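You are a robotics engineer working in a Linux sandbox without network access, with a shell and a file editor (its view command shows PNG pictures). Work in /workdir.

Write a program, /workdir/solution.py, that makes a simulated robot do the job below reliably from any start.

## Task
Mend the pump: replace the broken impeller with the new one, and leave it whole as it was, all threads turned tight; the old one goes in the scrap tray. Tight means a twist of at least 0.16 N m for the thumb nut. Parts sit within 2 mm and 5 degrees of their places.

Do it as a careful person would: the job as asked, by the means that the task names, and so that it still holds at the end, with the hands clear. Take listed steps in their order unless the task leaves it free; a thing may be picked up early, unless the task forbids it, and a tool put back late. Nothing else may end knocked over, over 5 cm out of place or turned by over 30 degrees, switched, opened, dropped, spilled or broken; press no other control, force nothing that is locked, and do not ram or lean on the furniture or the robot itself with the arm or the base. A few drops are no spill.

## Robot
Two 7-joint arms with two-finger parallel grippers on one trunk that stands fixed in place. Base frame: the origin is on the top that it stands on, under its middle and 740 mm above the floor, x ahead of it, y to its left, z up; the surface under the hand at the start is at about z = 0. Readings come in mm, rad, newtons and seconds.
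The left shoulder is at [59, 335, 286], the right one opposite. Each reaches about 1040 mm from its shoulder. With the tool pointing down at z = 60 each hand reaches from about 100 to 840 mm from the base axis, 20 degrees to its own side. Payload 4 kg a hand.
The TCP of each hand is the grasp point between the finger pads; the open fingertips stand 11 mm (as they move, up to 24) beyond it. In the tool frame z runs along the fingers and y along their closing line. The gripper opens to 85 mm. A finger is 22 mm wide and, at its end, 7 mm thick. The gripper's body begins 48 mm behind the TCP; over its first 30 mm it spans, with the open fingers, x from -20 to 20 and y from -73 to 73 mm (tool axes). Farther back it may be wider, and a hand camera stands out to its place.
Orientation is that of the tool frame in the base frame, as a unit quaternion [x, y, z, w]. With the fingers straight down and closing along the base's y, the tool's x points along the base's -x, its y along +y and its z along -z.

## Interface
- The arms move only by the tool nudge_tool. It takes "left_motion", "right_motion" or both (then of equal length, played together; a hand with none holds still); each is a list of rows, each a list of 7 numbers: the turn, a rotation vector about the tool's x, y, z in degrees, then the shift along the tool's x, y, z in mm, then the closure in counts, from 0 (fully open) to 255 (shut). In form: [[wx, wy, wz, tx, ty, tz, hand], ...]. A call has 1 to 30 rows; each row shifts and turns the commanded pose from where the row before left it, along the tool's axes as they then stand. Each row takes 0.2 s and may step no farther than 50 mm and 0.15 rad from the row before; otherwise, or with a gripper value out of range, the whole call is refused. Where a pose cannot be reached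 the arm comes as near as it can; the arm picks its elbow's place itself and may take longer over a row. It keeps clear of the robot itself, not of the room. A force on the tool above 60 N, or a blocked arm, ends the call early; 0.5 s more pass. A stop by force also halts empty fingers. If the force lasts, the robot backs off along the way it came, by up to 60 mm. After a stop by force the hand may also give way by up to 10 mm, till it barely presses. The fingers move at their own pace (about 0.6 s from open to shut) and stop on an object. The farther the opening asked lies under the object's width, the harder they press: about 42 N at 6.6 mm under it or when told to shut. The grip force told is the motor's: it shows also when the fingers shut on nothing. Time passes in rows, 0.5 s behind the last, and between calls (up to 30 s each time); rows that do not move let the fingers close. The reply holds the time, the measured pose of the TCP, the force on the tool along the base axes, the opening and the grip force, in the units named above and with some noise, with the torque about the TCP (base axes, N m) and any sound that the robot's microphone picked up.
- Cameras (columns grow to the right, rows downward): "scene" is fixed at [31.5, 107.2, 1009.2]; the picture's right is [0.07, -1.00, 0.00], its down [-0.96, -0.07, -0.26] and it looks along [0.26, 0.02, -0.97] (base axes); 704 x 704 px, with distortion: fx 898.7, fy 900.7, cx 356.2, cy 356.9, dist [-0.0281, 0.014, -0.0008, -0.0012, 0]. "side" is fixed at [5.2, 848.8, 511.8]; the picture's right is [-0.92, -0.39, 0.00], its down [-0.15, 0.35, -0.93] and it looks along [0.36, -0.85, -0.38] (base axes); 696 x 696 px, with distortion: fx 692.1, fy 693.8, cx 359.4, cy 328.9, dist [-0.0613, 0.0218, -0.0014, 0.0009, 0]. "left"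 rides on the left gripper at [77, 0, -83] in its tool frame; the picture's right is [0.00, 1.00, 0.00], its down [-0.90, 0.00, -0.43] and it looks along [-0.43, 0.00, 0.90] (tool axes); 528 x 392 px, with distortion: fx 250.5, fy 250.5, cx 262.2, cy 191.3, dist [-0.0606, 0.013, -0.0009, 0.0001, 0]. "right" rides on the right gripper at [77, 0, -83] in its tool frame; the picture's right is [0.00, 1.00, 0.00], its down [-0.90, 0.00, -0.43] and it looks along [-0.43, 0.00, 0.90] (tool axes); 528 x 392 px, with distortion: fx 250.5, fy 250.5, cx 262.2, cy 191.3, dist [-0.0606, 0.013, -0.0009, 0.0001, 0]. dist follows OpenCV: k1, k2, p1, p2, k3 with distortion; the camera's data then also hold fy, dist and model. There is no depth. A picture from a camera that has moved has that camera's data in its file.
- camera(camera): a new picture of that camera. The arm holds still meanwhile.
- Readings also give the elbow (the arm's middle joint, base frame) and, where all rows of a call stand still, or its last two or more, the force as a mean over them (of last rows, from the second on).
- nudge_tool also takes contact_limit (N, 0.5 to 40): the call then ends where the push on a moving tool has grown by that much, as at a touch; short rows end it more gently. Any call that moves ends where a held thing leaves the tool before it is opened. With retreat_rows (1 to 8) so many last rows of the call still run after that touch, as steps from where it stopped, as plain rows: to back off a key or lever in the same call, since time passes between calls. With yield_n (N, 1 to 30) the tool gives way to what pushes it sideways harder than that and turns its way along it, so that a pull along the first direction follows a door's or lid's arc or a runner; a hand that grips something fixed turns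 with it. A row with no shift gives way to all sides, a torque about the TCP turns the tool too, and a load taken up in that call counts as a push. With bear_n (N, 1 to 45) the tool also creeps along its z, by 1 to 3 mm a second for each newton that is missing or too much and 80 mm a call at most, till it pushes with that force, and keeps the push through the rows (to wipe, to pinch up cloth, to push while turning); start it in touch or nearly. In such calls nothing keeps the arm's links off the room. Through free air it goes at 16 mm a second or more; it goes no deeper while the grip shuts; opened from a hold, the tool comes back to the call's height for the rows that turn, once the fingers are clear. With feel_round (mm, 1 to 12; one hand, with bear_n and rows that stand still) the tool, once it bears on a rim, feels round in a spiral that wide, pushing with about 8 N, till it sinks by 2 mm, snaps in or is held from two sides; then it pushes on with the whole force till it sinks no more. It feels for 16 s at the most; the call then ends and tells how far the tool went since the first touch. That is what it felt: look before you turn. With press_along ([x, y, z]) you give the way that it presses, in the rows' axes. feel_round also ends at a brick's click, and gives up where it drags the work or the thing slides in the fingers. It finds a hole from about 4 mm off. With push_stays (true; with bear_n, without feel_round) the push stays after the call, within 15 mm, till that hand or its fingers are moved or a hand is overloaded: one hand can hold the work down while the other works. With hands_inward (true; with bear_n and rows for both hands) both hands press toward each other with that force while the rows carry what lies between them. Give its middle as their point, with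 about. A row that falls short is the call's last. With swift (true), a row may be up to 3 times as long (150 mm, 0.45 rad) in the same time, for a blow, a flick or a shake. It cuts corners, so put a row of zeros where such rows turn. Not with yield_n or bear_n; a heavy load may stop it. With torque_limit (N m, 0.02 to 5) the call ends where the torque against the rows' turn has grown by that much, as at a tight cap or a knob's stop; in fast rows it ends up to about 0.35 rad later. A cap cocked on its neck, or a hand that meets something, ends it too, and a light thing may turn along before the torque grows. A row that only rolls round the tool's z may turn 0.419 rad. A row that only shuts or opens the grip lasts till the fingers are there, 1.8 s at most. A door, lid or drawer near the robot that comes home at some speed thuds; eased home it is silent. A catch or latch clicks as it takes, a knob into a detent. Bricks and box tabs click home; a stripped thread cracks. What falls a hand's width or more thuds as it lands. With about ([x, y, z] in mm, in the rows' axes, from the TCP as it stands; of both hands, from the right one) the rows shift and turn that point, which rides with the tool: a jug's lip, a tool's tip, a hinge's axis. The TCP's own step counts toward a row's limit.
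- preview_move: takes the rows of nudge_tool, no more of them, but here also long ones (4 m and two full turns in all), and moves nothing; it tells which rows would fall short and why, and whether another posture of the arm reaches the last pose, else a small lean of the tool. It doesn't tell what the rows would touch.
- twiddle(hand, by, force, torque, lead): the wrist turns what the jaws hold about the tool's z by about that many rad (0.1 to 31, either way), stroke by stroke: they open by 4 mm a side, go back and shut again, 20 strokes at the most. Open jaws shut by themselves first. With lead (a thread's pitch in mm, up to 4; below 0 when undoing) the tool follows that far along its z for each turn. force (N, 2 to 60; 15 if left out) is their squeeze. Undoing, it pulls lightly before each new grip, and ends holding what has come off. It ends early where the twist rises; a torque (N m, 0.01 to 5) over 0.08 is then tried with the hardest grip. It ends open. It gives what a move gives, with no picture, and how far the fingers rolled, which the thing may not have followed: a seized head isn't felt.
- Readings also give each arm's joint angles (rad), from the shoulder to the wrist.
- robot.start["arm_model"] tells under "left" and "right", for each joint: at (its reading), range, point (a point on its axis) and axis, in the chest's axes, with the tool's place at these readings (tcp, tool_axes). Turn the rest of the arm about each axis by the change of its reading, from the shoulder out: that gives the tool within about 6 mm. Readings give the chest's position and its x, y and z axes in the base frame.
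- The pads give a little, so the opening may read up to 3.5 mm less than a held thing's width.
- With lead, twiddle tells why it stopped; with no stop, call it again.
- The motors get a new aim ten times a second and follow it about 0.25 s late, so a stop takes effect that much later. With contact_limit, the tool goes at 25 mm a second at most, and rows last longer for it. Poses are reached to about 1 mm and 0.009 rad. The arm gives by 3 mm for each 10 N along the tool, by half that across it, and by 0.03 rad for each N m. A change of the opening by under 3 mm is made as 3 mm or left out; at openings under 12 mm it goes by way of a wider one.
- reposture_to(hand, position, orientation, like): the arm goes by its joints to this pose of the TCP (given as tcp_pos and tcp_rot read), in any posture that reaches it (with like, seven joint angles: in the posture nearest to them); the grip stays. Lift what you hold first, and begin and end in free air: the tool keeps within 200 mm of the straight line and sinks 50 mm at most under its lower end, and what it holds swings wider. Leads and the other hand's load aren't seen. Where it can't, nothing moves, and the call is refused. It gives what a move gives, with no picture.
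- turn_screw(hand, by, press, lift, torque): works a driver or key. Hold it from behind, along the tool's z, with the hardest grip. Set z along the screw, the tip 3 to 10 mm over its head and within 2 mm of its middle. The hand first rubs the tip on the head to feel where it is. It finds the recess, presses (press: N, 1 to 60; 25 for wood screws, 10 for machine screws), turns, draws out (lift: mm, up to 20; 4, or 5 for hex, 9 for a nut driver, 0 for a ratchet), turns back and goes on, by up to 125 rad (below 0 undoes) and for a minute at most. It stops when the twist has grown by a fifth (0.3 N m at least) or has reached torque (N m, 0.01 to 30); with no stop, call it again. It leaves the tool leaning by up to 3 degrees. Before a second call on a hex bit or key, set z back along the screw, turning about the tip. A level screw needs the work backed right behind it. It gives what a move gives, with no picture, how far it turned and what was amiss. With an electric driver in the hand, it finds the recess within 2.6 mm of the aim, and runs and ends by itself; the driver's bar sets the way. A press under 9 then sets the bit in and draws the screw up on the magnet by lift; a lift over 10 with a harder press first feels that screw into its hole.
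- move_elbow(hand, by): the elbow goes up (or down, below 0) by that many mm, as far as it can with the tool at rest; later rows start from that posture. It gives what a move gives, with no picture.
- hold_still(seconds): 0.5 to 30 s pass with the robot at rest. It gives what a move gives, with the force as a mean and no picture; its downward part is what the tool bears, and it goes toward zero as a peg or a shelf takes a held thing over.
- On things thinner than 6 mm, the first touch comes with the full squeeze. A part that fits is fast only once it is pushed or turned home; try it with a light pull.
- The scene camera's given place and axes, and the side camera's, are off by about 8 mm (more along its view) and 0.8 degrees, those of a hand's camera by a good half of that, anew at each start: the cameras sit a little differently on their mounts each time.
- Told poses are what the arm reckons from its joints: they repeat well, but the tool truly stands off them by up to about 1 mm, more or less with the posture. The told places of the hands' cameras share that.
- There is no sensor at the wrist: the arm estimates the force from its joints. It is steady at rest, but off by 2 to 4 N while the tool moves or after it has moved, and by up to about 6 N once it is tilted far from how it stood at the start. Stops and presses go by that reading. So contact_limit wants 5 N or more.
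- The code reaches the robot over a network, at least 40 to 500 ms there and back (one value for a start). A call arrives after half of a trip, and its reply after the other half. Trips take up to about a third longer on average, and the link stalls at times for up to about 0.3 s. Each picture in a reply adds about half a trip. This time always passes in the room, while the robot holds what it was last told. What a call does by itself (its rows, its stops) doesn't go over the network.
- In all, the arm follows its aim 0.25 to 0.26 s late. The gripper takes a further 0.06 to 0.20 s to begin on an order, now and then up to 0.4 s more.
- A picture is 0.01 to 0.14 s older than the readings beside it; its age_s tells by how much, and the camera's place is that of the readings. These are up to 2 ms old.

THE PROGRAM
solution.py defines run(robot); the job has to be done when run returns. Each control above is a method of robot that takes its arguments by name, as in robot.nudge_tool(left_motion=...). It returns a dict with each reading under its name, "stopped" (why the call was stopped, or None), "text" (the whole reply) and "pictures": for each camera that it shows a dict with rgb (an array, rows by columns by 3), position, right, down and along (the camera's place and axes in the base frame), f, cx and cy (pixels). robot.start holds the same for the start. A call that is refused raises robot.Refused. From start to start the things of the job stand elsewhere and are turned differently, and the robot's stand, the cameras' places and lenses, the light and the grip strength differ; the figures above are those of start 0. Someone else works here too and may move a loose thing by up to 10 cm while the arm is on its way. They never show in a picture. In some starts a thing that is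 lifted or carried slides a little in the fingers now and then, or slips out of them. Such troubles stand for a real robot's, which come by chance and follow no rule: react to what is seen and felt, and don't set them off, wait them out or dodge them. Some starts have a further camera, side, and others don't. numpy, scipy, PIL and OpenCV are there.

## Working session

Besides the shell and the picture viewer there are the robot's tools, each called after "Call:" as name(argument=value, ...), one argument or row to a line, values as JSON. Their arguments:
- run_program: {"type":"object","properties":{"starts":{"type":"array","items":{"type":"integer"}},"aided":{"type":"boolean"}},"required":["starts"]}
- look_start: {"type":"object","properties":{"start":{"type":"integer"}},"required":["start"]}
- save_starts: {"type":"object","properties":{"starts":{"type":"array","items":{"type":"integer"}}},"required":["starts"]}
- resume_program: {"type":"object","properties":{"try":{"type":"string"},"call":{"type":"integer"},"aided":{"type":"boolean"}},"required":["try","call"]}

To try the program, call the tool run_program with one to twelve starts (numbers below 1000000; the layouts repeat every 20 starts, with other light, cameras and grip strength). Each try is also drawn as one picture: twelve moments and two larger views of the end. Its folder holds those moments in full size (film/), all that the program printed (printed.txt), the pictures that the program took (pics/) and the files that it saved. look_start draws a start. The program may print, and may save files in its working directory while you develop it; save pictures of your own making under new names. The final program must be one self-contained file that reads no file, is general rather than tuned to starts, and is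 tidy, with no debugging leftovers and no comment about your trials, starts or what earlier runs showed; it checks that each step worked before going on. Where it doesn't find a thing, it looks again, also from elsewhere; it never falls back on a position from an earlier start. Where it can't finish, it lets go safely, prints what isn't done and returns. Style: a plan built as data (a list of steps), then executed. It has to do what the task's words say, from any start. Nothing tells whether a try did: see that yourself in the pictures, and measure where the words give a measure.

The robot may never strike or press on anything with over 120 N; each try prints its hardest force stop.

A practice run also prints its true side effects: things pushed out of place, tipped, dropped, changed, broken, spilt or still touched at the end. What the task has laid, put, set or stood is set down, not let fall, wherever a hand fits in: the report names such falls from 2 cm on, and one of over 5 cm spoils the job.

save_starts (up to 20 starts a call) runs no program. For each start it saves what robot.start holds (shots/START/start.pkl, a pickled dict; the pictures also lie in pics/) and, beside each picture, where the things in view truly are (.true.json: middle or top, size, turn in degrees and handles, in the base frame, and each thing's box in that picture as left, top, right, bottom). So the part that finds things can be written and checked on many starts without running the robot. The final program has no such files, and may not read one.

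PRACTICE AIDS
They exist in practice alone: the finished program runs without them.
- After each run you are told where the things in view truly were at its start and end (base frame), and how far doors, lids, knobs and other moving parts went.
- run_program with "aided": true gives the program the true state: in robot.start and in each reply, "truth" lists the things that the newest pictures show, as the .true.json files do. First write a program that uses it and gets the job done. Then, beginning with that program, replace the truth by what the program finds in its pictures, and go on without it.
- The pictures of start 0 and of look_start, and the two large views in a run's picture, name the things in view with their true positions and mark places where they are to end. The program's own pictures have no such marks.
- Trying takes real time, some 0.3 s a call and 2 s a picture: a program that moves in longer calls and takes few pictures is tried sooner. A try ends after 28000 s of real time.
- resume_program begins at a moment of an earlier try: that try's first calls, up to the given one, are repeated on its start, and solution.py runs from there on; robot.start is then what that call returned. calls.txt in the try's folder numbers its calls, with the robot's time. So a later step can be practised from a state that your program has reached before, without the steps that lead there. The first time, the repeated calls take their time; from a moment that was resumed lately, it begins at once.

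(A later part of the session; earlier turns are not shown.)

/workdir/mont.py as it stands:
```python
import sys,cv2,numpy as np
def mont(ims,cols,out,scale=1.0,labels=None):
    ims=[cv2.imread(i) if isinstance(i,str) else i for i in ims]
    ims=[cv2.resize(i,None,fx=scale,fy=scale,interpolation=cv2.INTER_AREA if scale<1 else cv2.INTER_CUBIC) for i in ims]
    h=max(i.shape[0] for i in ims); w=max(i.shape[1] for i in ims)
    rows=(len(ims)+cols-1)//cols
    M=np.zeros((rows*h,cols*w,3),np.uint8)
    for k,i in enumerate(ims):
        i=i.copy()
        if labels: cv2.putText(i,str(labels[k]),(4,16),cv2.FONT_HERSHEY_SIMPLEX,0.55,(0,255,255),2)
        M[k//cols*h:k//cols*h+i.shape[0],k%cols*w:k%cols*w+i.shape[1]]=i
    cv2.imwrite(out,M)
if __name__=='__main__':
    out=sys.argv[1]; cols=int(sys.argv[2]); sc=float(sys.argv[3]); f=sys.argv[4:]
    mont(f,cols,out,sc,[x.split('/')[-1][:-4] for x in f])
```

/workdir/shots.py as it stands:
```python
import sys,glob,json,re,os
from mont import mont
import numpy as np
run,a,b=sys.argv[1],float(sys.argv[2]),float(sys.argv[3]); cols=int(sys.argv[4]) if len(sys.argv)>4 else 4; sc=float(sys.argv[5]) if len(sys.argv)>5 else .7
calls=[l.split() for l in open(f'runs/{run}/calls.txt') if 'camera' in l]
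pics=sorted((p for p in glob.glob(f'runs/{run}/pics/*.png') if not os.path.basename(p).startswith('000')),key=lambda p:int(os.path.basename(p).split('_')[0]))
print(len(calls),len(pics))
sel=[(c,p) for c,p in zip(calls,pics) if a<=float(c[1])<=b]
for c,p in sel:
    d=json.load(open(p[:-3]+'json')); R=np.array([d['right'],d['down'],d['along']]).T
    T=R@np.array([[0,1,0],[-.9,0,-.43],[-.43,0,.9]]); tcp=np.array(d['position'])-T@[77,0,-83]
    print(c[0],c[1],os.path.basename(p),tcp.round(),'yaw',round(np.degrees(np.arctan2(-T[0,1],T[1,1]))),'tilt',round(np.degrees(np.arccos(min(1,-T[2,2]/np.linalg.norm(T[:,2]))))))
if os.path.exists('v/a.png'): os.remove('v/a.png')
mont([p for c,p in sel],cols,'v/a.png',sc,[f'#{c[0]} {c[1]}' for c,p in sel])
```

View /workdir/v/a.png

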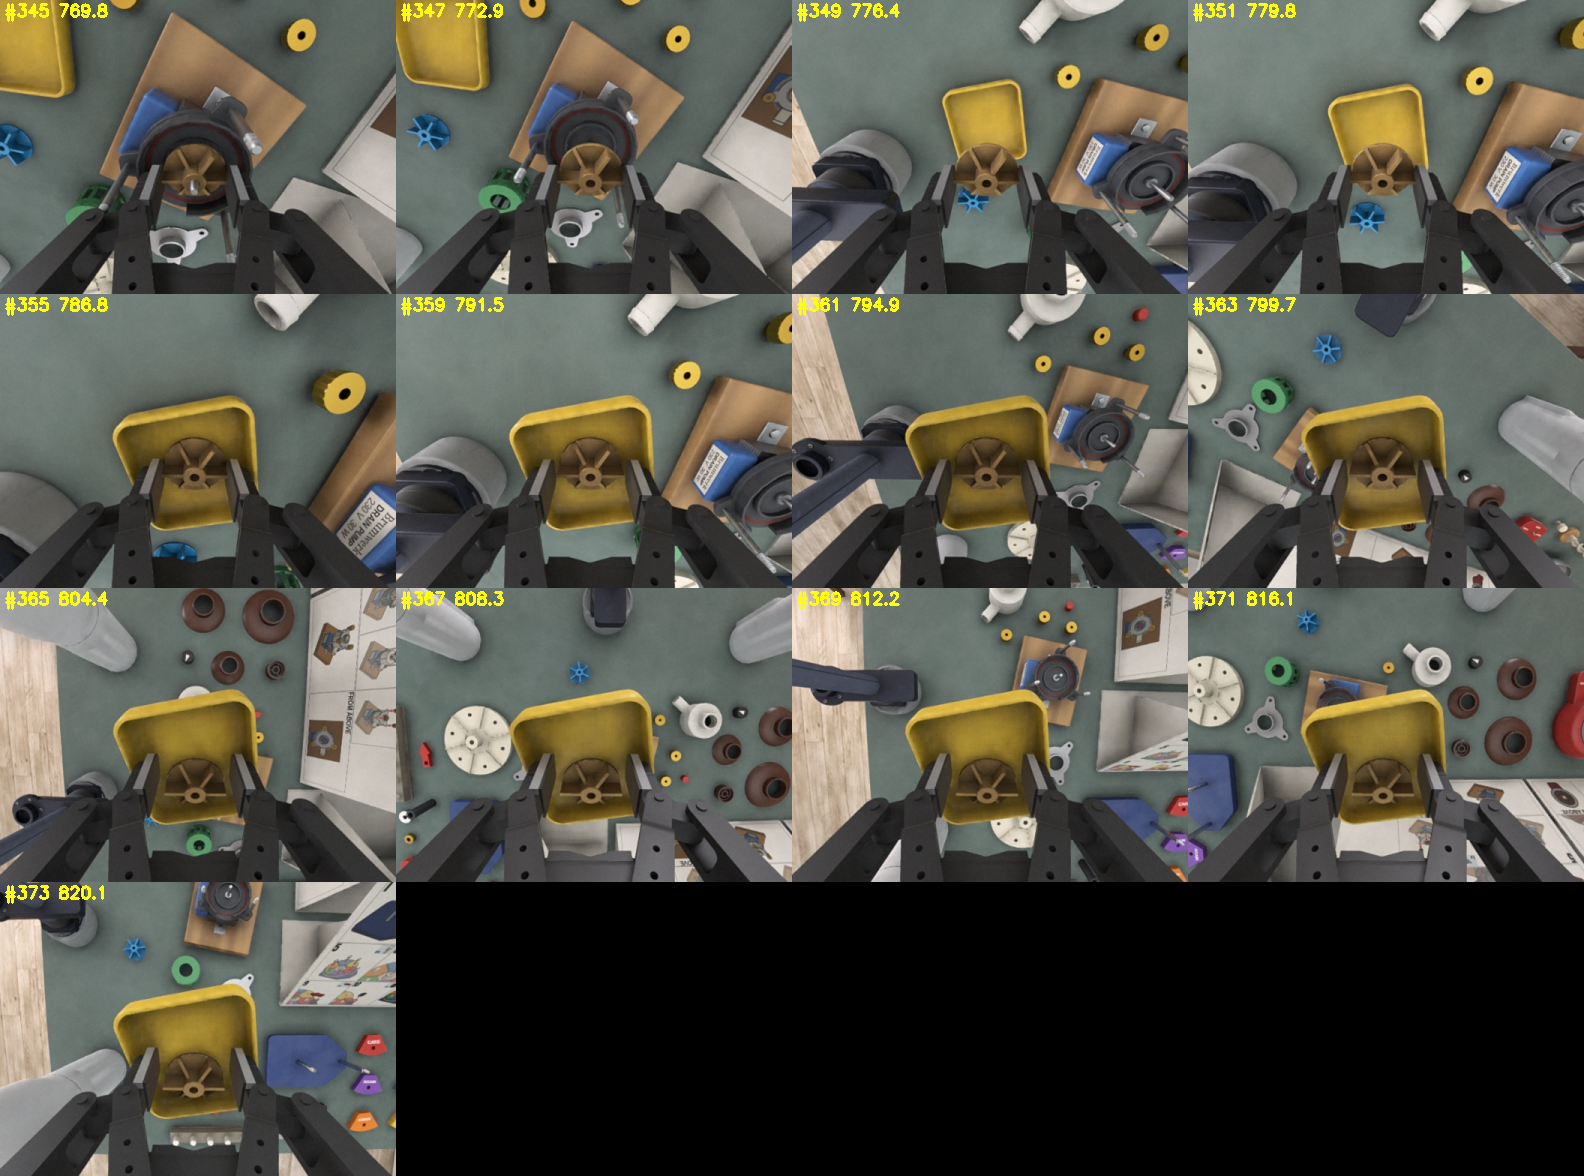

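```bash
cd /workdir; for r in 203 206 210; do echo $r; grep -n reposture runs/040_start$r/calls.txt | tr '\n' ';'; echo; done; python shots.py 040_start210 640 740 5 0.6
```

```text
203
4:4 11.7 s reposture_to;374:374 767.1 s reposture_to;421:421 853.2 s reposture_to;468:468 937.8 s reposture_to;618:618 1159.8 s reposture_to;
206
4:4 12.5 s reposture_to;477:477 936.5 s reposture_to;
210
4:4 12.0 s reposture_to;277:277 666.0 s reposture_to;290:290 685.5 s reposture_to;301:301 703.7 s reposture_to;
155 155
263 644.3 309_right.png [ 331. -229.   95.] yaw -123 tilt 1
267 650.4 314_right.png [283. -60. 229.] yaw -92 tilt 0
270 654.3 317_right.png [284. -58. 162.] yaw -93 tilt 1
279 669.9 326_right.png [282. -60. 229.] yaw -92 tilt 0
282 673.6 329_right.png [283. -60. 160.] yaw -93 tilt 0
292 689.5 340_right.png [283. -60. 228.] yaw -92 tilt 0
295 693.1 343_right.png [282. -60. 161.] yaw -92 tilt 0
303 707.6 351_right.png [282. -61. 229.] yaw -92 tilt 0
306 711.5 354_right.png [282. -60. 160.] yaw -92 tilt 0
313 720.0 361_right.png [282. -60. 134.] yaw -92 tilt 0
315 723.5 364_right.png [282. -60. 186.] yaw -92 tilt 0
317 728.5 366_right.png [380. 121. 133.] yaw -32 tilt 0
321 735.7 370_right.png [380. 122.  68.] yaw -32 tilt 0
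```

View /workdir/v/a.png

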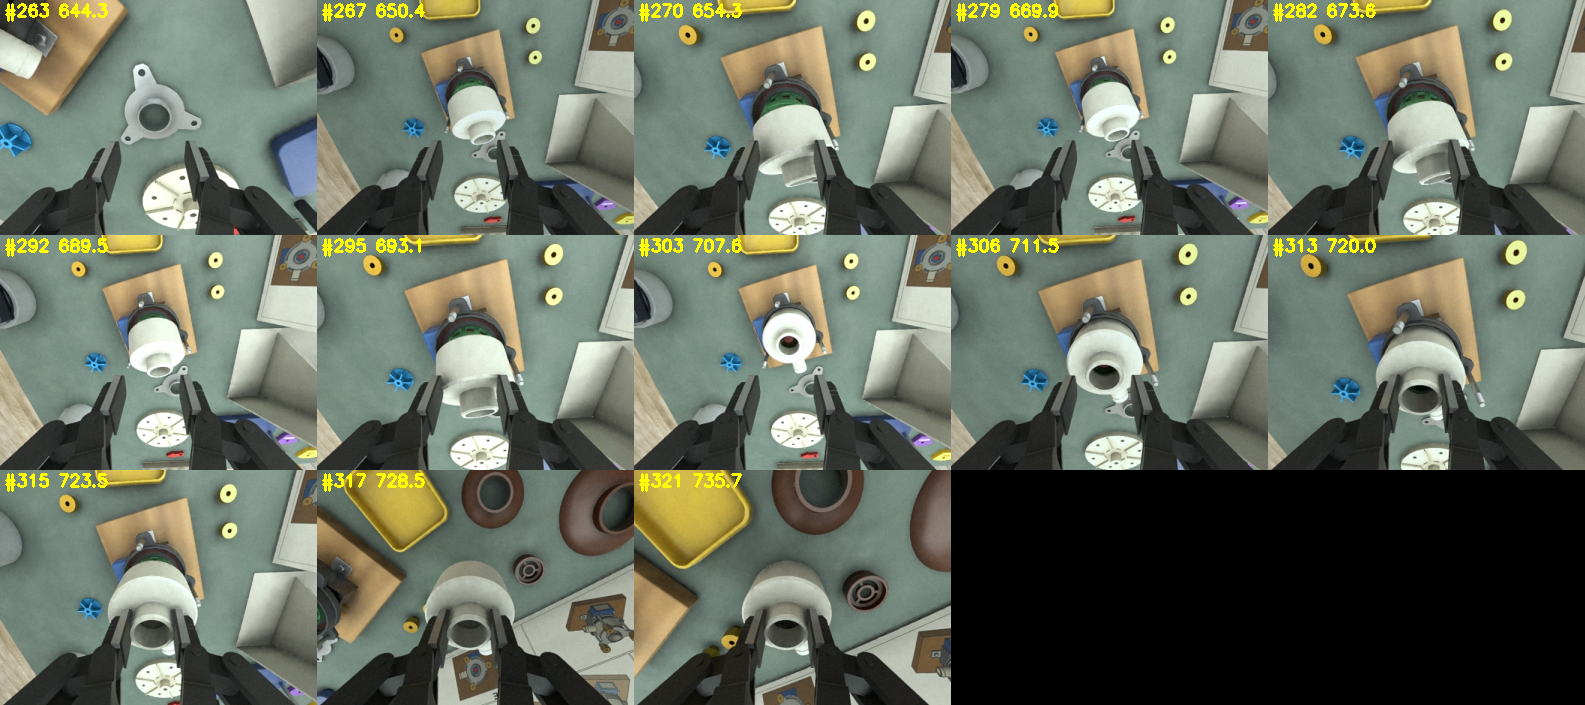

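```bash
cd /workdir; sed -n '262,314p' runs/040_start210/calls.txt | tr '\n' ';'
```

```text
262 644.1 s nudge_tool;263 644.3 s camera;264 646.8 s nudge_tool;265 647.9 s nudge_tool;266 650.2 s nudge_tool;267 650.4 s camera;268 651.8 s nudge_tool;269 654.0 s nudge_tool;270 654.3 s camera;271 656.0 s nudge_tool;272 657.6 s nudge_tool;273 659.2 s nudge_tool;274 660.3 s nudge_tool;275 661.2 s nudge_tool;276 663.8 s nudge_tool;277 666.0 s reposture_to;278 669.8 s nudge_tool;279 669.9 s camera;280 671.3 s nudge_tool;281 673.4 s nudge_tool;282 673.6 s camera;283 675.3 s nudge_tool;284 676.4 s nudge_tool;285 677.3 s nudge_tool;286 678.1 s nudge_tool;287 679.6 s nudge_tool;288 680.7 s nudge_tool;289 683.4 s nudge_tool;290 685.5 s reposture_to;291 689.3 s nudge_tool;292 689.5 s camera;293 690.9 s nudge_tool;294 693.0 s nudge_tool;295 693.1 s camera;296 694.4 s nudge_tool;297 696.0 s nudge_tool;298 697.4 s nudge_tool;299 698.9 s nudge_tool;300 701.6 s nudge_tool;301 703.7 s reposture_to;302 707.5 s nudge_tool;303 707.6 s camera;304 709.0 s nudge_tool;305 711.3 s nudge_tool;306 711.5 s camera;307 712.7 s nudge_tool;308 713.6 s nudge_tool;309 714.4 s nudge_tool;310 715.3 s nudge_tool;311 718.0 s nudge_tool;312 719.8 s nudge_tool;313 720.0 s camera;314 723.4 s nudge_tool;
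```

```bash
cd /workdir && ls && wc -l src/*.py && cat src/i_plan.py && ls runs* 2>/dev/null | tail -5
```

```text
cal016.pkl
col.py
dev.py
dim.py
ds.py
e1.py
e10.py
e11.py
e12.py
e13.py
e14.py
e15.py
e16.py
e17.py
e18.py
e19.py
e2.py
e20.py
e3.py
e4.py
e5.py
e6.py
e7.py
e8.py
e9.py
ed.py
glob1.py
lay.py
lens0.npy
lib0.py
lib1.py
mk.sh
mont.py
pics
rep.py
rl.py
runs
s0.py
shots
shots.py
slides.py
solution.py
src
start0
t1.py
t10.py
t2.py
t3.py
t4.py
t5.py
t6.py
t7.py
t8.py
t9.py
tr.sh
v
vis.py
   85 src/a_head.py
   75 src/b_shapes.py
  123 src/c_view.py
  224 src/d_fit.py
  156 src/e_arm.py
   71 src/f_room.py
  295 src/g_job.py
  493 src/h_hands.py
   46 src/i_plan.py
 1568 total
# ---------------------------------------------------------------- the plan

PLAN = [
    ('move the arms to where they work', Job.get_ready),
    ('find the pump, the tray and the new impeller', Job.survey),
    *[(f'unscrew {nut.name}', Job.unscrew, nut) for nut in NUTS],
    *[(f'take off the {part.name}', Job.take_off, part) for part in STACK],
    ('put the broken impeller in the scrap tray', Job.scrap, OLD_IMPELLER),
    *[(f'put on the {part.name}', Job.put_on, part) for part in [NEW_IMPELLER, *reversed(STACK)]],
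    *[(f'screw on {nut.name}', Job.screw_on, nut) for nut in reversed(NUTS)],
    *[(f'tighten {nut.name}', Job.tighten, nut) for nut in NUTS],
    *[(f'tighten {nut.name} once more', Job.tighten, nut) for nut in NUTS],
    *[(f'see that {nut.name} sits in its place', Job.check_seat, nut) for nut in NUTS],
    ('see that the broken impeller is in the tray', Job.check_scrap, OLD_IMPELLER),
    ('take the hand away', Job.stand_clear),
]


def attempt(robot, words, action, *things):
    try:
        action(*things)
    except (Trouble, robot.Refused) as trouble:
        print(f'Could not {words}: {trouble}')
        return False
    return True


def carry_out(job, words, action, *things):
    """Try a step a few times, getting the hand free after each failure."""
    for _ in range(4):
        if attempt(job.robot, words, action, job, *things):
            return True
        any(attempt(job.robot, 'put things right', job.recover, *things) for _ in range(3))
        if job.held or job.arm is job.left:
            break
    return False


def run(robot):
    job = Job(robot)
    for number, step in enumerate(PLAN):
        if not carry_out(job, *step):
            attempt(robot, 'let go', job.give_up)
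            print('Not done:', '; '.join(words for words, *_ in PLAN[number:]))
            return
    print('The pump is mended.')
040_start207
040_start208
040_start209
040_start210
040_start211
```

```bash
cd /workdir && cat src/h_hands.py
```

```text
class Job(Eyes):
    """The steps of the repair. Each can be tried again from wherever it was left."""

    def get_ready(self):
        middle = np.r_[self.right.shoulder[:2] + (320, 100), 410, self.right.stance[3:]]
        for arm, goal in ((self.left, self.left.rest), (self.right, middle)):
            arm.move(arm.stance + (goal - arm.stance) * (0.15, 0.15, 0.6, 0, 0), goal, climb=25)
        self.right.swing([*MEETING, -90, 0])

    # ------------------------------------------------------------ taking hold

    def grasps(self, part, pose, yaws, lean=0):
        """Stances that hold a part which stands at this pose."""
        yaws = np.asarray(yaws, float)
        leans = np.full(len(yaws), float(lean))
        tips = pose([0, 0, part.grip.tips + 11 * abs(np.sin(np.radians(lean)))])
        return self.arm.unwound(np.c_[tips - fingertip(part.grip.width) * attitude(yaws, leans)[..., 2], yaws, leans])

    def best_grasp(self, part, for_seat=False):
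        """The best way to take a part; with for_seat, one in which it can also be put in its place."""
        pose = self.pose_of(part)
        yaws = pose.yaw + part.grip.hand_yaws
        room = self.room(less=[pose, self.pump] if self.on_pump(part) else [pose])
        slants = [(0, 0)]
        if not (self.on_pump(part) or for_seat):
            slants = product((0, -15, 15), range(-30, 31, 5))
        options = [(skew, self.grasps(part, pose, yaws + skew, lean)) for skew, lean in slants]
        stances = np.concatenate([stances for _, stances in options])
        merit = np.concatenate([self.rate(stances, part.grip.opening, room) - abs(skew) for skew, stances in options])
        if for_seat:
            seat, room = self.seat_of(part), self.room(less=[self.pump])
            merit += [self.rate(self.grasps(part, seat, yaw + seat.yaw - pose.yaw + np.arange(0, 360, part.key)),
                                part.grip.opening, room).max() for yaw in yaws]
        return stances[merit.argmax()] if np.isfinite(merit).any() else None

    def reach_for(self, part, choose):
        """Bring the open fingers round a part, in the grasp that choose gives, looking twice on the way."""
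        arm = self.arm
        for _ in range(5):
            grasp, planned = choose(), self.pose_of(part)
            if grasp is None:
                return False
            on_part, above = planned.inverse() * tool_of(grasp), part.shape.span(Pose())[1] - part.grip.tips
            if abs(arm.width - part.grip.opening) > 3:
                self.travel(arm.stance + UP * max(0, CARRY + 25 - arm.stance[2]))
                arm.open(part.grip.opening)
            self.travel(grasp + UP * 95)
            for rise in (above + 10, None):
                if not self.sight(part, self.look()) or apart(planned, self.pose_of(part)) > 6:
                    break
                grasp = arm.unwound(stance_of(self.pose_of(part) * on_part))
                if rise:
                    arm.move(grasp + UP * (rise + 35))
                    arm.lower(grasp + UP * rise, push=8, climb=5)
            else:
                arm.settle(grasp + UP * (above + 4))
                if arm.lower(grasp) > 3.5:
                    raise Trouble(f'the fingers do not go round the {part.name}')
                return True
        raise Trouble(f'the {part.name} does not stay put')

    def take_hold(self, part, grip):
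        """Note how the part that the fingers are shut on sits in them."""
        if abs(self.arm.width - grip.width) > 4:
            raise Trouble(f'the fingers have not got the {part.name}')
        pose = self.pose_of(part)
        found = fit([part.shape], pose, [self.look()], (2, 2, 0.2, 0, 0, 0.7 * bool(part.shape.period)))
        self.held, self.grip = part, grip
        self.hold = self.arm.tool.inverse() * (found.pose if found.support > 0.4 else pose)

    def check_hold(self, view):
        """See how far the held part has slid in the fingers; tells the height of its foot."""
        shape, pose = self.held.shape, self.pose_of(self.held)
        give = (0, 0, 2, 0, 0, 0.5 * bool(shape.period))
        found = max((fit([shape], pose.nudged((0, 0, -slide)), [view], give, (3, 2))
                     for slide in (0, 3, 6, 9, -3)), key=lambda found: found.count)
        if found.support > 0.4 and abs(found.pose.pos[2] - pose.pos[2]) > 2.3:
            self.hold = self.arm.tool.inverse() * found.pose
        return self.pose_of(self.held).pos[2]

    def pick(self, part, for_seat=False):
        """Take a part and lift it clear; False if there is no such grasp."""
        if not self.reach_for(part, lambda: self.best_grasp(part, for_seat)):
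            return False
        if part is LOCK_CAP and part not in self.loose:     # held still, it would snap home again
            self.arm.snatch()
            self.loose[part] = self.seat_of(part).nudged((0, 0, 6.5))
        else:
            self.arm.shut()
        self.take_hold(part, part.grip)
        self.lift()
        return True

    def lift(self):
        """Raise the held part clear of the pump or the ground; if it sticks on the pump, leave it there."""
        arm, part = self.arm, self.held
        pose, start = self.pose_of(part), arm.stance
        self.loose[part] = pose
        if not self.on_pump(part):
            return arm.move(start + UP * 5, climb=4)
        arm.move(start + UP * max(0, part.mouth + 12 - pose.pos[2]), climb=4)
        if self.pump_lifted(part, self.look()):
            arm.lower(start - UP * 10, push=12)
            del self.loose[part]
            self.let_go()
            raise Trouble(f'the {part.name} sticks on the pump')

    # ------------------------------------------------------------ setting down

    def holding_at(self, pose):
        """The stance that brings the held part to this pose."""
        return self.arm.unwound(stance_of(pose * self.hold.inverse()))

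    def free_place(self):
        """A pose on the bare mat, near the pump, with room for the held part as it hangs and for the hand."""
        part, opening = self.held, self.grip.opening
        hanging = Pose(axes=self.pose_of(part).axes)
        hanging.pos[2] = max(0, -part.shape.span(hanging)[0])
        kept = [pose(cylinder(60, 0, 20)) for other, pose in self.loose.items()
                if other is NEW_IMPELLER and other is not part]
        room = self.room(more=kept + TRAY.solids(self.tray))
        places = FLOOR[::4, ::4].reshape(-1, 3)
        places = places[(places[:, 0] > 110) & (places[:, 0] < BACK) & (np.abs(places[:, 1] + 40) < 290)]
        places = places[np.linalg.norm((places - self.right.shoulder)[:, :2], axis=1) > 280]
        options = []
        for yaw in range(0, 360, 30):
            pose = Pose(yaw=yaw) * hanging
            now = self.holding_at(pose)
            later = min(self.grasps(part, pose, part.grip.hand_yaws + pose.yaw),
                        key=lambda grasp: abs(wrap(grasp[3] - now[3])))
            now, later = (self.arm.unwound(grasp + np.pad(places, ((0, 0), (0, 2)))) for grasp in (now, later))
            gap = room.solids_gap(part.shape.solids(pose), places)
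            merit = (np.where(gap > 8, np.minimum(gap, 22), -np.inf)
                     + (self.rate(now, opening, room) + self.rate(later, opening, room)) / 2
                     - np.linalg.norm(places - self.pump.pos, axis=1) / 15
                     - np.abs(now[:, 3] - self.arm.stance[3]) / 60)
            options.append((merit.max(), pose.nudged(places[merit.argmax()])))
        merit, pose = max(options, key=lambda option: option[0])
        if not np.isfinite(merit):
            raise Trouble(f'there is no room for the {part.name}')
        return pose

    def set_down(self, pose):
        """Stand the held part at a pose, by touch, and see that it stands there."""
        arm, part = self.arm, self.held
        self.travel(self.holding_at(pose) + UP * 65)
        self.check_hold(self.look())
        arm.lower(self.holding_at(pose) + UP * 12, push=8, climb=5)
        arm.lower(self.holding_at(pose) - UP * 5)
        if self.check_hold(self.look()) > pose.pos[2] + 10:
            self.bare &= ~footprint(pose(part.shape.pieces[0]), grow=6)
            raise Trouble(f'something is under the {part.name}')
        self.loose[part] = upright(self.pose_of(part), self.ground(pose.xy))
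        self.let_go()
        arm.move(arm.stance + UP * 50)
        if not self.sight(part, self.look()):
            raise Trouble(f'the {part.name} did not stay where it was set down')

    def let_go(self):
        """Open the fingers and raise them clear of the part."""
        top = self.held.shape.span(self.pose_of(self.held))[1]
        self.held = None
        self.arm.open(self.grip.opening)
        self.arm.move(self.arm.stance + UP * (top + fingertip(self.grip.width) + 8 - self.arm.stance[2]), climb=6)

    # ------------------------------------------------------------ putting in place

    def fetch(self, part):
        """Take a part so that it can go on the pump; if it lies badly for that, move it first."""
        for _ in range(2):
            if self.pick(part, for_seat=True):
                return
            if not self.pick(part):
                break
            self.set_down(self.free_place())
        raise Trouble(f'the hand cannot get at the {part.name}')

    def line_up(self, part, turn):
        """Hold the part just above its place, measuring both afresh on the way."""
        for _ in range(4):
            for z in (CARRY, part.mouth + 10):
                goal = self.holding_at(self.seat_of(part, z).nudged(turn=(0, 0, turn)))
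                if z == CARRY:
                    self.travel(goal)
                else:
                    self.arm.lower(goal, push=8, climb=5)
                view = self.look()
                self.check_hold(view)
                if not self.sight_pump(view):
                    break
            else:
                return
        raise Trouble('the pump does not stay put')

    def guide_in(self, part, depth, turn):
        """Bring the held part down its place until its foot rests at this height."""
        arm = self.arm
        for aside in SECOND_TRIES:
            self.line_up(part, turn)
            shift = np.r_[arm.tool.axes[:2, :2] @ aside, 0]
            above, below = (self.holding_at(self.seat_of(part, z).nudged(shift, (0, 0, turn)))
                            for z in (part.mouth + 4, depth - 2 - part.push / 2))
            arm.settle(above)
            arm.lower(below, part.push)
            if -2.5 < self.check_hold(self.look()) - depth < part.slack:
                del self.loose[part]
                return
            self.lift()
        raise Trouble(f'the {part.name} does not go in')

    def check_seat(self, part):
        for view in islice(self.looks_around(self.pump.xy), 3):
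            height = self.above_seat(part, view)
            if height is not None and abs(height) < 3.5:
                return
        self.loose[part] = self.seat_of(part)
        raise Trouble(f'the {part.name} is not seen in its place')

    def check_spout(self):
        view = self.look_down(self.pump.xy, yaw=self.pump.yaw + 180)
        found = self.sight_pump(view) and settle_on(HOUSING, self.seat_of(PUMP_HOUSING), view, 4)
        if not found:
            raise Trouble('the spout is not to be seen')
        if abs(wrap(found.pose.yaw - self.pump.yaw)) > 3:
            self.loose[PUMP_HOUSING] = found.pose
            raise Trouble('the spout does not point as it did')

    def take_off(self, part):
        if not self.pick(part):
            raise Trouble(f'the hand cannot get at the {part.name}')
        self.set_down(self.free_place())

    def scrap(self, part):
        if not self.pick(part):
            if self.in_tray(part):
                return
            raise Trouble(f'the hand cannot get at the {part.name}')
        for _ in range(4):
            poses = [Pose([*self.tray.xy, TRAY_FLOOR], yaw=yaw) for yaw in range(0, 360, 15)]
            merit = self.rate(np.array([self.holding_at(pose) for pose in poses]), part.grip.opening,
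                              self.room(less=[self.tray]))
            if not np.isfinite(merit).any():
                raise Trouble('the hand cannot get at the tray')
            pose = poses[merit.argmax()]
            self.travel(self.holding_at(pose) + UP * 100)
            if self.sight_tray(self.look()) and np.linalg.norm(self.tray.xy - pose.xy) < 5:
                return self.set_down(pose)
        raise Trouble('the tray does not stay put')

    def put_on(self, part):
        if part in self.loose:
            self.fetch(part)
            turns = np.arange(0, 360, part.key)
            stances = np.array([self.holding_at(self.seat_of(part).nudged(turn=(0, 0, turn))) for turn in turns])
            merit = self.rate(stances, part.grip.opening, self.room(less=[self.pump]))
            merit -= np.abs(stances[:, 3] - self.arm.stance[3]) / 60
            self.guide_in(part, part.seat[2], turns[merit.argmax()])
            self.let_go()
        self.check_seat(part)
        if part is PUMP_HOUSING:
            self.check_spout()

    # ------------------------------------------------------------ the thumb nuts

    def stroke_range(self, nut):
        """The least and the greatest yaw between which the hand has room to turn on a nut."""
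        stances = self.grasps(nut, self.seat_of(nut), np.arange(0, 360, 3))
        stances = stances[np.argsort(stances[:, 3])]
        gaps = self.room(less=[self.pump]).hand_gap(stances, nut.grip.opening)
        for margin in (5, 1, -3):
            runs, count = ndimage.label(self.arm.reaches(stances) & (gaps > margin))
            yaws = max((stances[runs == run, 3] for run in range(1, count + 1)), key=len, default=[])
            if len(yaws) > 10:
                spare = max(0, yaws[-1] - yaws[0] - 200) / 2
                return yaws[0] + spare, yaws[-1] - spare
        raise Trouble(f'the hand has no room to turn {nut.name}')

    def nut_grasp(self, nut, end):
        """The stance round a nut on its stud, at one end of the hand's range."""
        return self.grasps(nut, self.seat_of(nut), [self.stroke_range(nut)[end]])[0]

    def reach_for_nut(self, nut, end):
        self.reach_for(nut, lambda: self.nut_grasp(nut, end))

    def centre_on(self, nut):
        """Follow a nut with the open fingers: many strokes make the pump creep."""
        if not self.sight_pump(self.look()):
            raise Trouble('the pump has moved')
        self.arm.settle(self.grasps(nut, self.seat_of(nut), [self.arm.stance[3]])[0])

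    def run_nut(self, nut, turns):
        """Turn a nut on by so many turns (below 0: off), or till it is firm. Ends holding it."""
        arm = self.arm
        low, high = self.stroke_range(nut)
        strokes = int(abs(360 * turns) / (high - low)) + 1
        angle = 360 * turns / strokes
        for stroke in range(1, strokes + 1):
            arm.shut()
            if abs(arm.width - nut.grip.width) > 4:
                raise Trouble(f'the fingers have not got {nut.name}')
            before = arm.stance[3]
            press = 1.2 if turns > 0 and self.turns[nut] < 1 else 0
            arm.roll(angle, PITCH, press, torque_limit=FIRM if turns > 0 else 2 * FIRM)
            self.turns[nut] += (before - arm.stance[3]) / 360
            if arm.stopped and turns < 0:
                raise Trouble(f'{nut.name} does not turn')
            if arm.stopped or stroke == strokes:
                return
            arm.open(nut.grip.opening)
            arm.roll(-angle, press=-press)
            if stroke % 7 == 0:
                self.centre_on(nut)

    def unscrew(self, nut):
        if nut in self.loose:
            return self.take_off(nut)
        self.reach_for_nut(nut, end=0)
        self.run_nut(nut, -max(self.turns[nut] + 0.4, 1))
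        self.turns[nut] = 0
        self.take_hold(nut, nut.grip)
        self.lift()
        self.set_down(self.free_place())

    def screw_on(self, nut):
        if nut in self.loose:
            self.turns[nut] = 0
            self.fetch(nut)
            turn = self.stroke_range(nut)[1] - self.holding_at(self.seat_of(nut))[3]
            self.guide_in(nut, self.seat_of(nut).pos[2], turn)
            self.held = None
        else:
            self.reach_for_nut(nut, end=1)
        self.run_nut(nut, max(THREAD_TURNS - 0.25 - self.turns[nut], 0.1))
        self.arm.open(nut.grip.opening)
        height = self.above_seat(nut, self.look(), heights=(0, 3, 6))
        if height is None:
            self.check_seat(nut)
        elif height > 3:
            self.turns[nut] = max(0, THREAD_TURNS - height / PITCH)
            raise Trouble(f'{nut.name} has not run down')

    def tighten(self, nut):
        """Turn a nut till the wrist feels it snug, then on with the hardest grip till it is firm."""
        self.reach_for_nut(nut, end=1)
        low, high = self.stroke_range(nut)
        span = min(high - low, 85)
        for _ in range(int(1300 / span)):
            snug = self.arm.twiddle(span, SNUG)
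            self.arm.move(self.nut_grasp(nut, end=1))
            if snug:
                self.run_nut(nut, 0.3)
                self.turns[nut] = THREAD_TURNS
                return self.arm.open(nut.grip.opening)
        raise Trouble(f'{nut.name} does not get tight')

    # ------------------------------------------------------------ ending

    def check_scrap(self, part):
        self.sight_tray(self.look_down(self.tray.xy))
        self.sight(part, self.look())
        if not self.in_tray(part):
            self.scrap(part)

    def stand_clear(self):
        self.travel(LOOKOUTS[2])

    # ------------------------------------------------------------ after trouble

    def recover(self, part=None):
        """Get the hands free, and the part of the step that failed into its seat or onto its foot."""
        self.free_hands()
        if part in self.loose:
            self.stand_up(part)

    def free_hands(self):
        """Put down what is held, or note where it was lost; leave the right hand at work, open and lifted."""
        arm, part = self.arm, self.held
        if part and not arm.gripping:
            self.loose[part] = upright(self.pose_of(part), self.ground(self.pose_of(part).xy))
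            self.held = None
        if arm.closure == SHUT and not self.held:
            arm.open(min(max(arm.width + 8, 30), 85))
        if abs(arm.stance[4]) > 45:
            arm.move(np.r_[arm.stance[:4], 0])
            arm.swing([*MEETING, 120 * arm.outward, 0])
        if self.held:
            self.lift()
            pose = self.free_place()
            self.travel(self.holding_at(pose) + UP * 45)
            arm.lower(self.holding_at(pose) - UP * 5, climb=3)
            self.loose[part] = self.pose_of(part)
            self.let_go()
        arm.move(arm.stance + UP * max(0, CARRY + 25 - arm.stance[2]), climb=8)
        if arm is self.left:
            arm.swing(arm.rest)
            self.arm = self.right
        self.right.swing([*MEETING, -90, 0])

    def give_up(self):
        """Put down right here whatever the hand still holds."""
        if self.held and self.arm.gripping:
            self.arm.lower(self.arm.stance - UP * self.arm.stance[2], climb=4)
            self.let_go()
        self.free_hands()

    def stand_up(self, part):
        """Find a part and handle it till it stands upright, on the ground or in its seat."""
        for _ in range(4):
            before = self.loose[part]
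            pose = self.loose[part] = self.locate(part)
            if pose.axes[2, 2] > np.cos(np.radians(6)):
                if abs(pose.pos[2] - self.ground(pose.xy)) < 2.5:
                    yaw = before.yaw + 45 * (part is OLD_IMPELLER)      # try other vanes than the last time
                    self.loose[part] = part.shape.least_turned(upright(pose, self.ground(pose.xy)), yaw)
                    return
                if self.sight_pump(self.look()) and self.in_seat(part, pose):
                    del self.loose[part]
                    return
            self.gather(part)
            _, skew, along = self.hold.axes[:, 2]
            if along > 0 and abs(skew) < 0.11:
                self.hand_over()
            self.free_hands()
        raise Trouble(f'the {part.name} does not come to stand')

    def in_seat(self, part, pose):
        seat = self.seat_of(part)
        turned = part.shape.period and abs(wrap(pose.yaw - seat.yaw, part.shape.period))
        return np.linalg.norm(pose.pos - seat.pos) < 3 and turned < 2.5

    def gather(self, part):
        """Take a part as it lies: by its top if that is up, else by its foot."""
        arm, pose = self.arm, self.loose[part]
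        axis = pose.axes[:, 2]
        grip, inward = (part.grip, -1) if axis[2] > 0.7 else (part.foot_grip, 1)
        lines = [pose.axes @ rot('z', jaw)[:, 0] for jaw in grip.jaws]
        if abs(axis[2]) < 0.87:
            lines = [np.cross(axis, (0, 0, 1))]
        stances, skews = [], []
        for line, turn, lean in product(lines, (90, 270), range(-30, 31, 5)):
            yaw = np.degrees(np.arctan2(line[1], line[0])) + turn
            side, closing, along = attitude(yaw, lean).T
            if inward * along @ axis > 0.22:
                z = grip.tips + grip.width / 2 * abs(closing @ axis) - inward * 11 * abs(side @ axis)
                tips = pose([0, 0, z]) + grip.aside * np.cross(axis, line) + 4.5 * (along - (along @ axis) * axis)
                stances.append([*tips - fingertip(grip.width) * along, yaw, lean])
                skews.append(abs(closing @ axis))
        stances = arm.unwound(stances)
        others = [solid for other in PARTS if other is not part for solid in other.shape.solids(self.pose_of(other))]
        room = self.room(less=[pose, self.pump], more=BARE_PUMP.solids(self.pump) + others)
        merit = self.rate(stances, grip.opening, room, margin=-3) - 40 * np.array(skews) + 1.7 * np.abs(stances[:, 4])
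        if not np.isfinite(merit).any():
            raise Trouble(f'the hand cannot get at the {part.name}')
        grasp = stances[merit.argmax()]
        above = grasp + UP * (part.shape.span(pose)[1] + fingertip(grip.width) + 10 - grasp[2])
        arm.open(grip.opening)
        self.travel(above + UP * 30)
        arm.settle(above)
        arm.lower(grasp)
        arm.shut()
        self.take_hold(part, grip)
        self.lift()

    def hand_over(self):
        """Pass a part that the right hand has by its foot over to the left hand."""
        part, left, right = self.held, self.left, self.right
        side, _, along = self.hold.axes[:, 2]
        slant = np.degrees(np.arctan2(side, along))
        yaw, lean = (MEETING_YAW - 180, slant - 90) if slant > -30 else (MEETING_YAW - 360, slant + 90)
        right.swing([*MEETING, yaw, 0])
        self.check_hold(self.look())
        right.move(np.r_[MEETING, yaw, lean])
        pose = self.pose_of(part)
        axis = pose.axes[:, 2]
        tips = max(part.grip.tips, part.foot_grip.tips + 2)
        grasp = np.r_[pose([0, 0, tips + fingertip(part.grip.width)]),
                      np.degrees([np.arctan2(axis[1], axis[0]) + np.pi, np.arccos(axis[2])])]
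        ready, near = (grasp + gap * np.r_[axis, 0, 0] for gap in (70, 22))
        left.open(min(part.grip.width + 14, 85))
        try:
            left.move(np.r_[ready[:3] + 60 * axis, 230, 0], ready)
            left.settle(near)
            left.move(grasp, contact_limit=8)
            left.shut()
        except Trouble:
            left.open(part.grip.opening)
            left.draw_back()
            raise
        right.open(self.grip.opening)
        self.arm, self.grip, self.hold = left, part.grip, left.tool.inverse() * pose
        right.draw_back()
```

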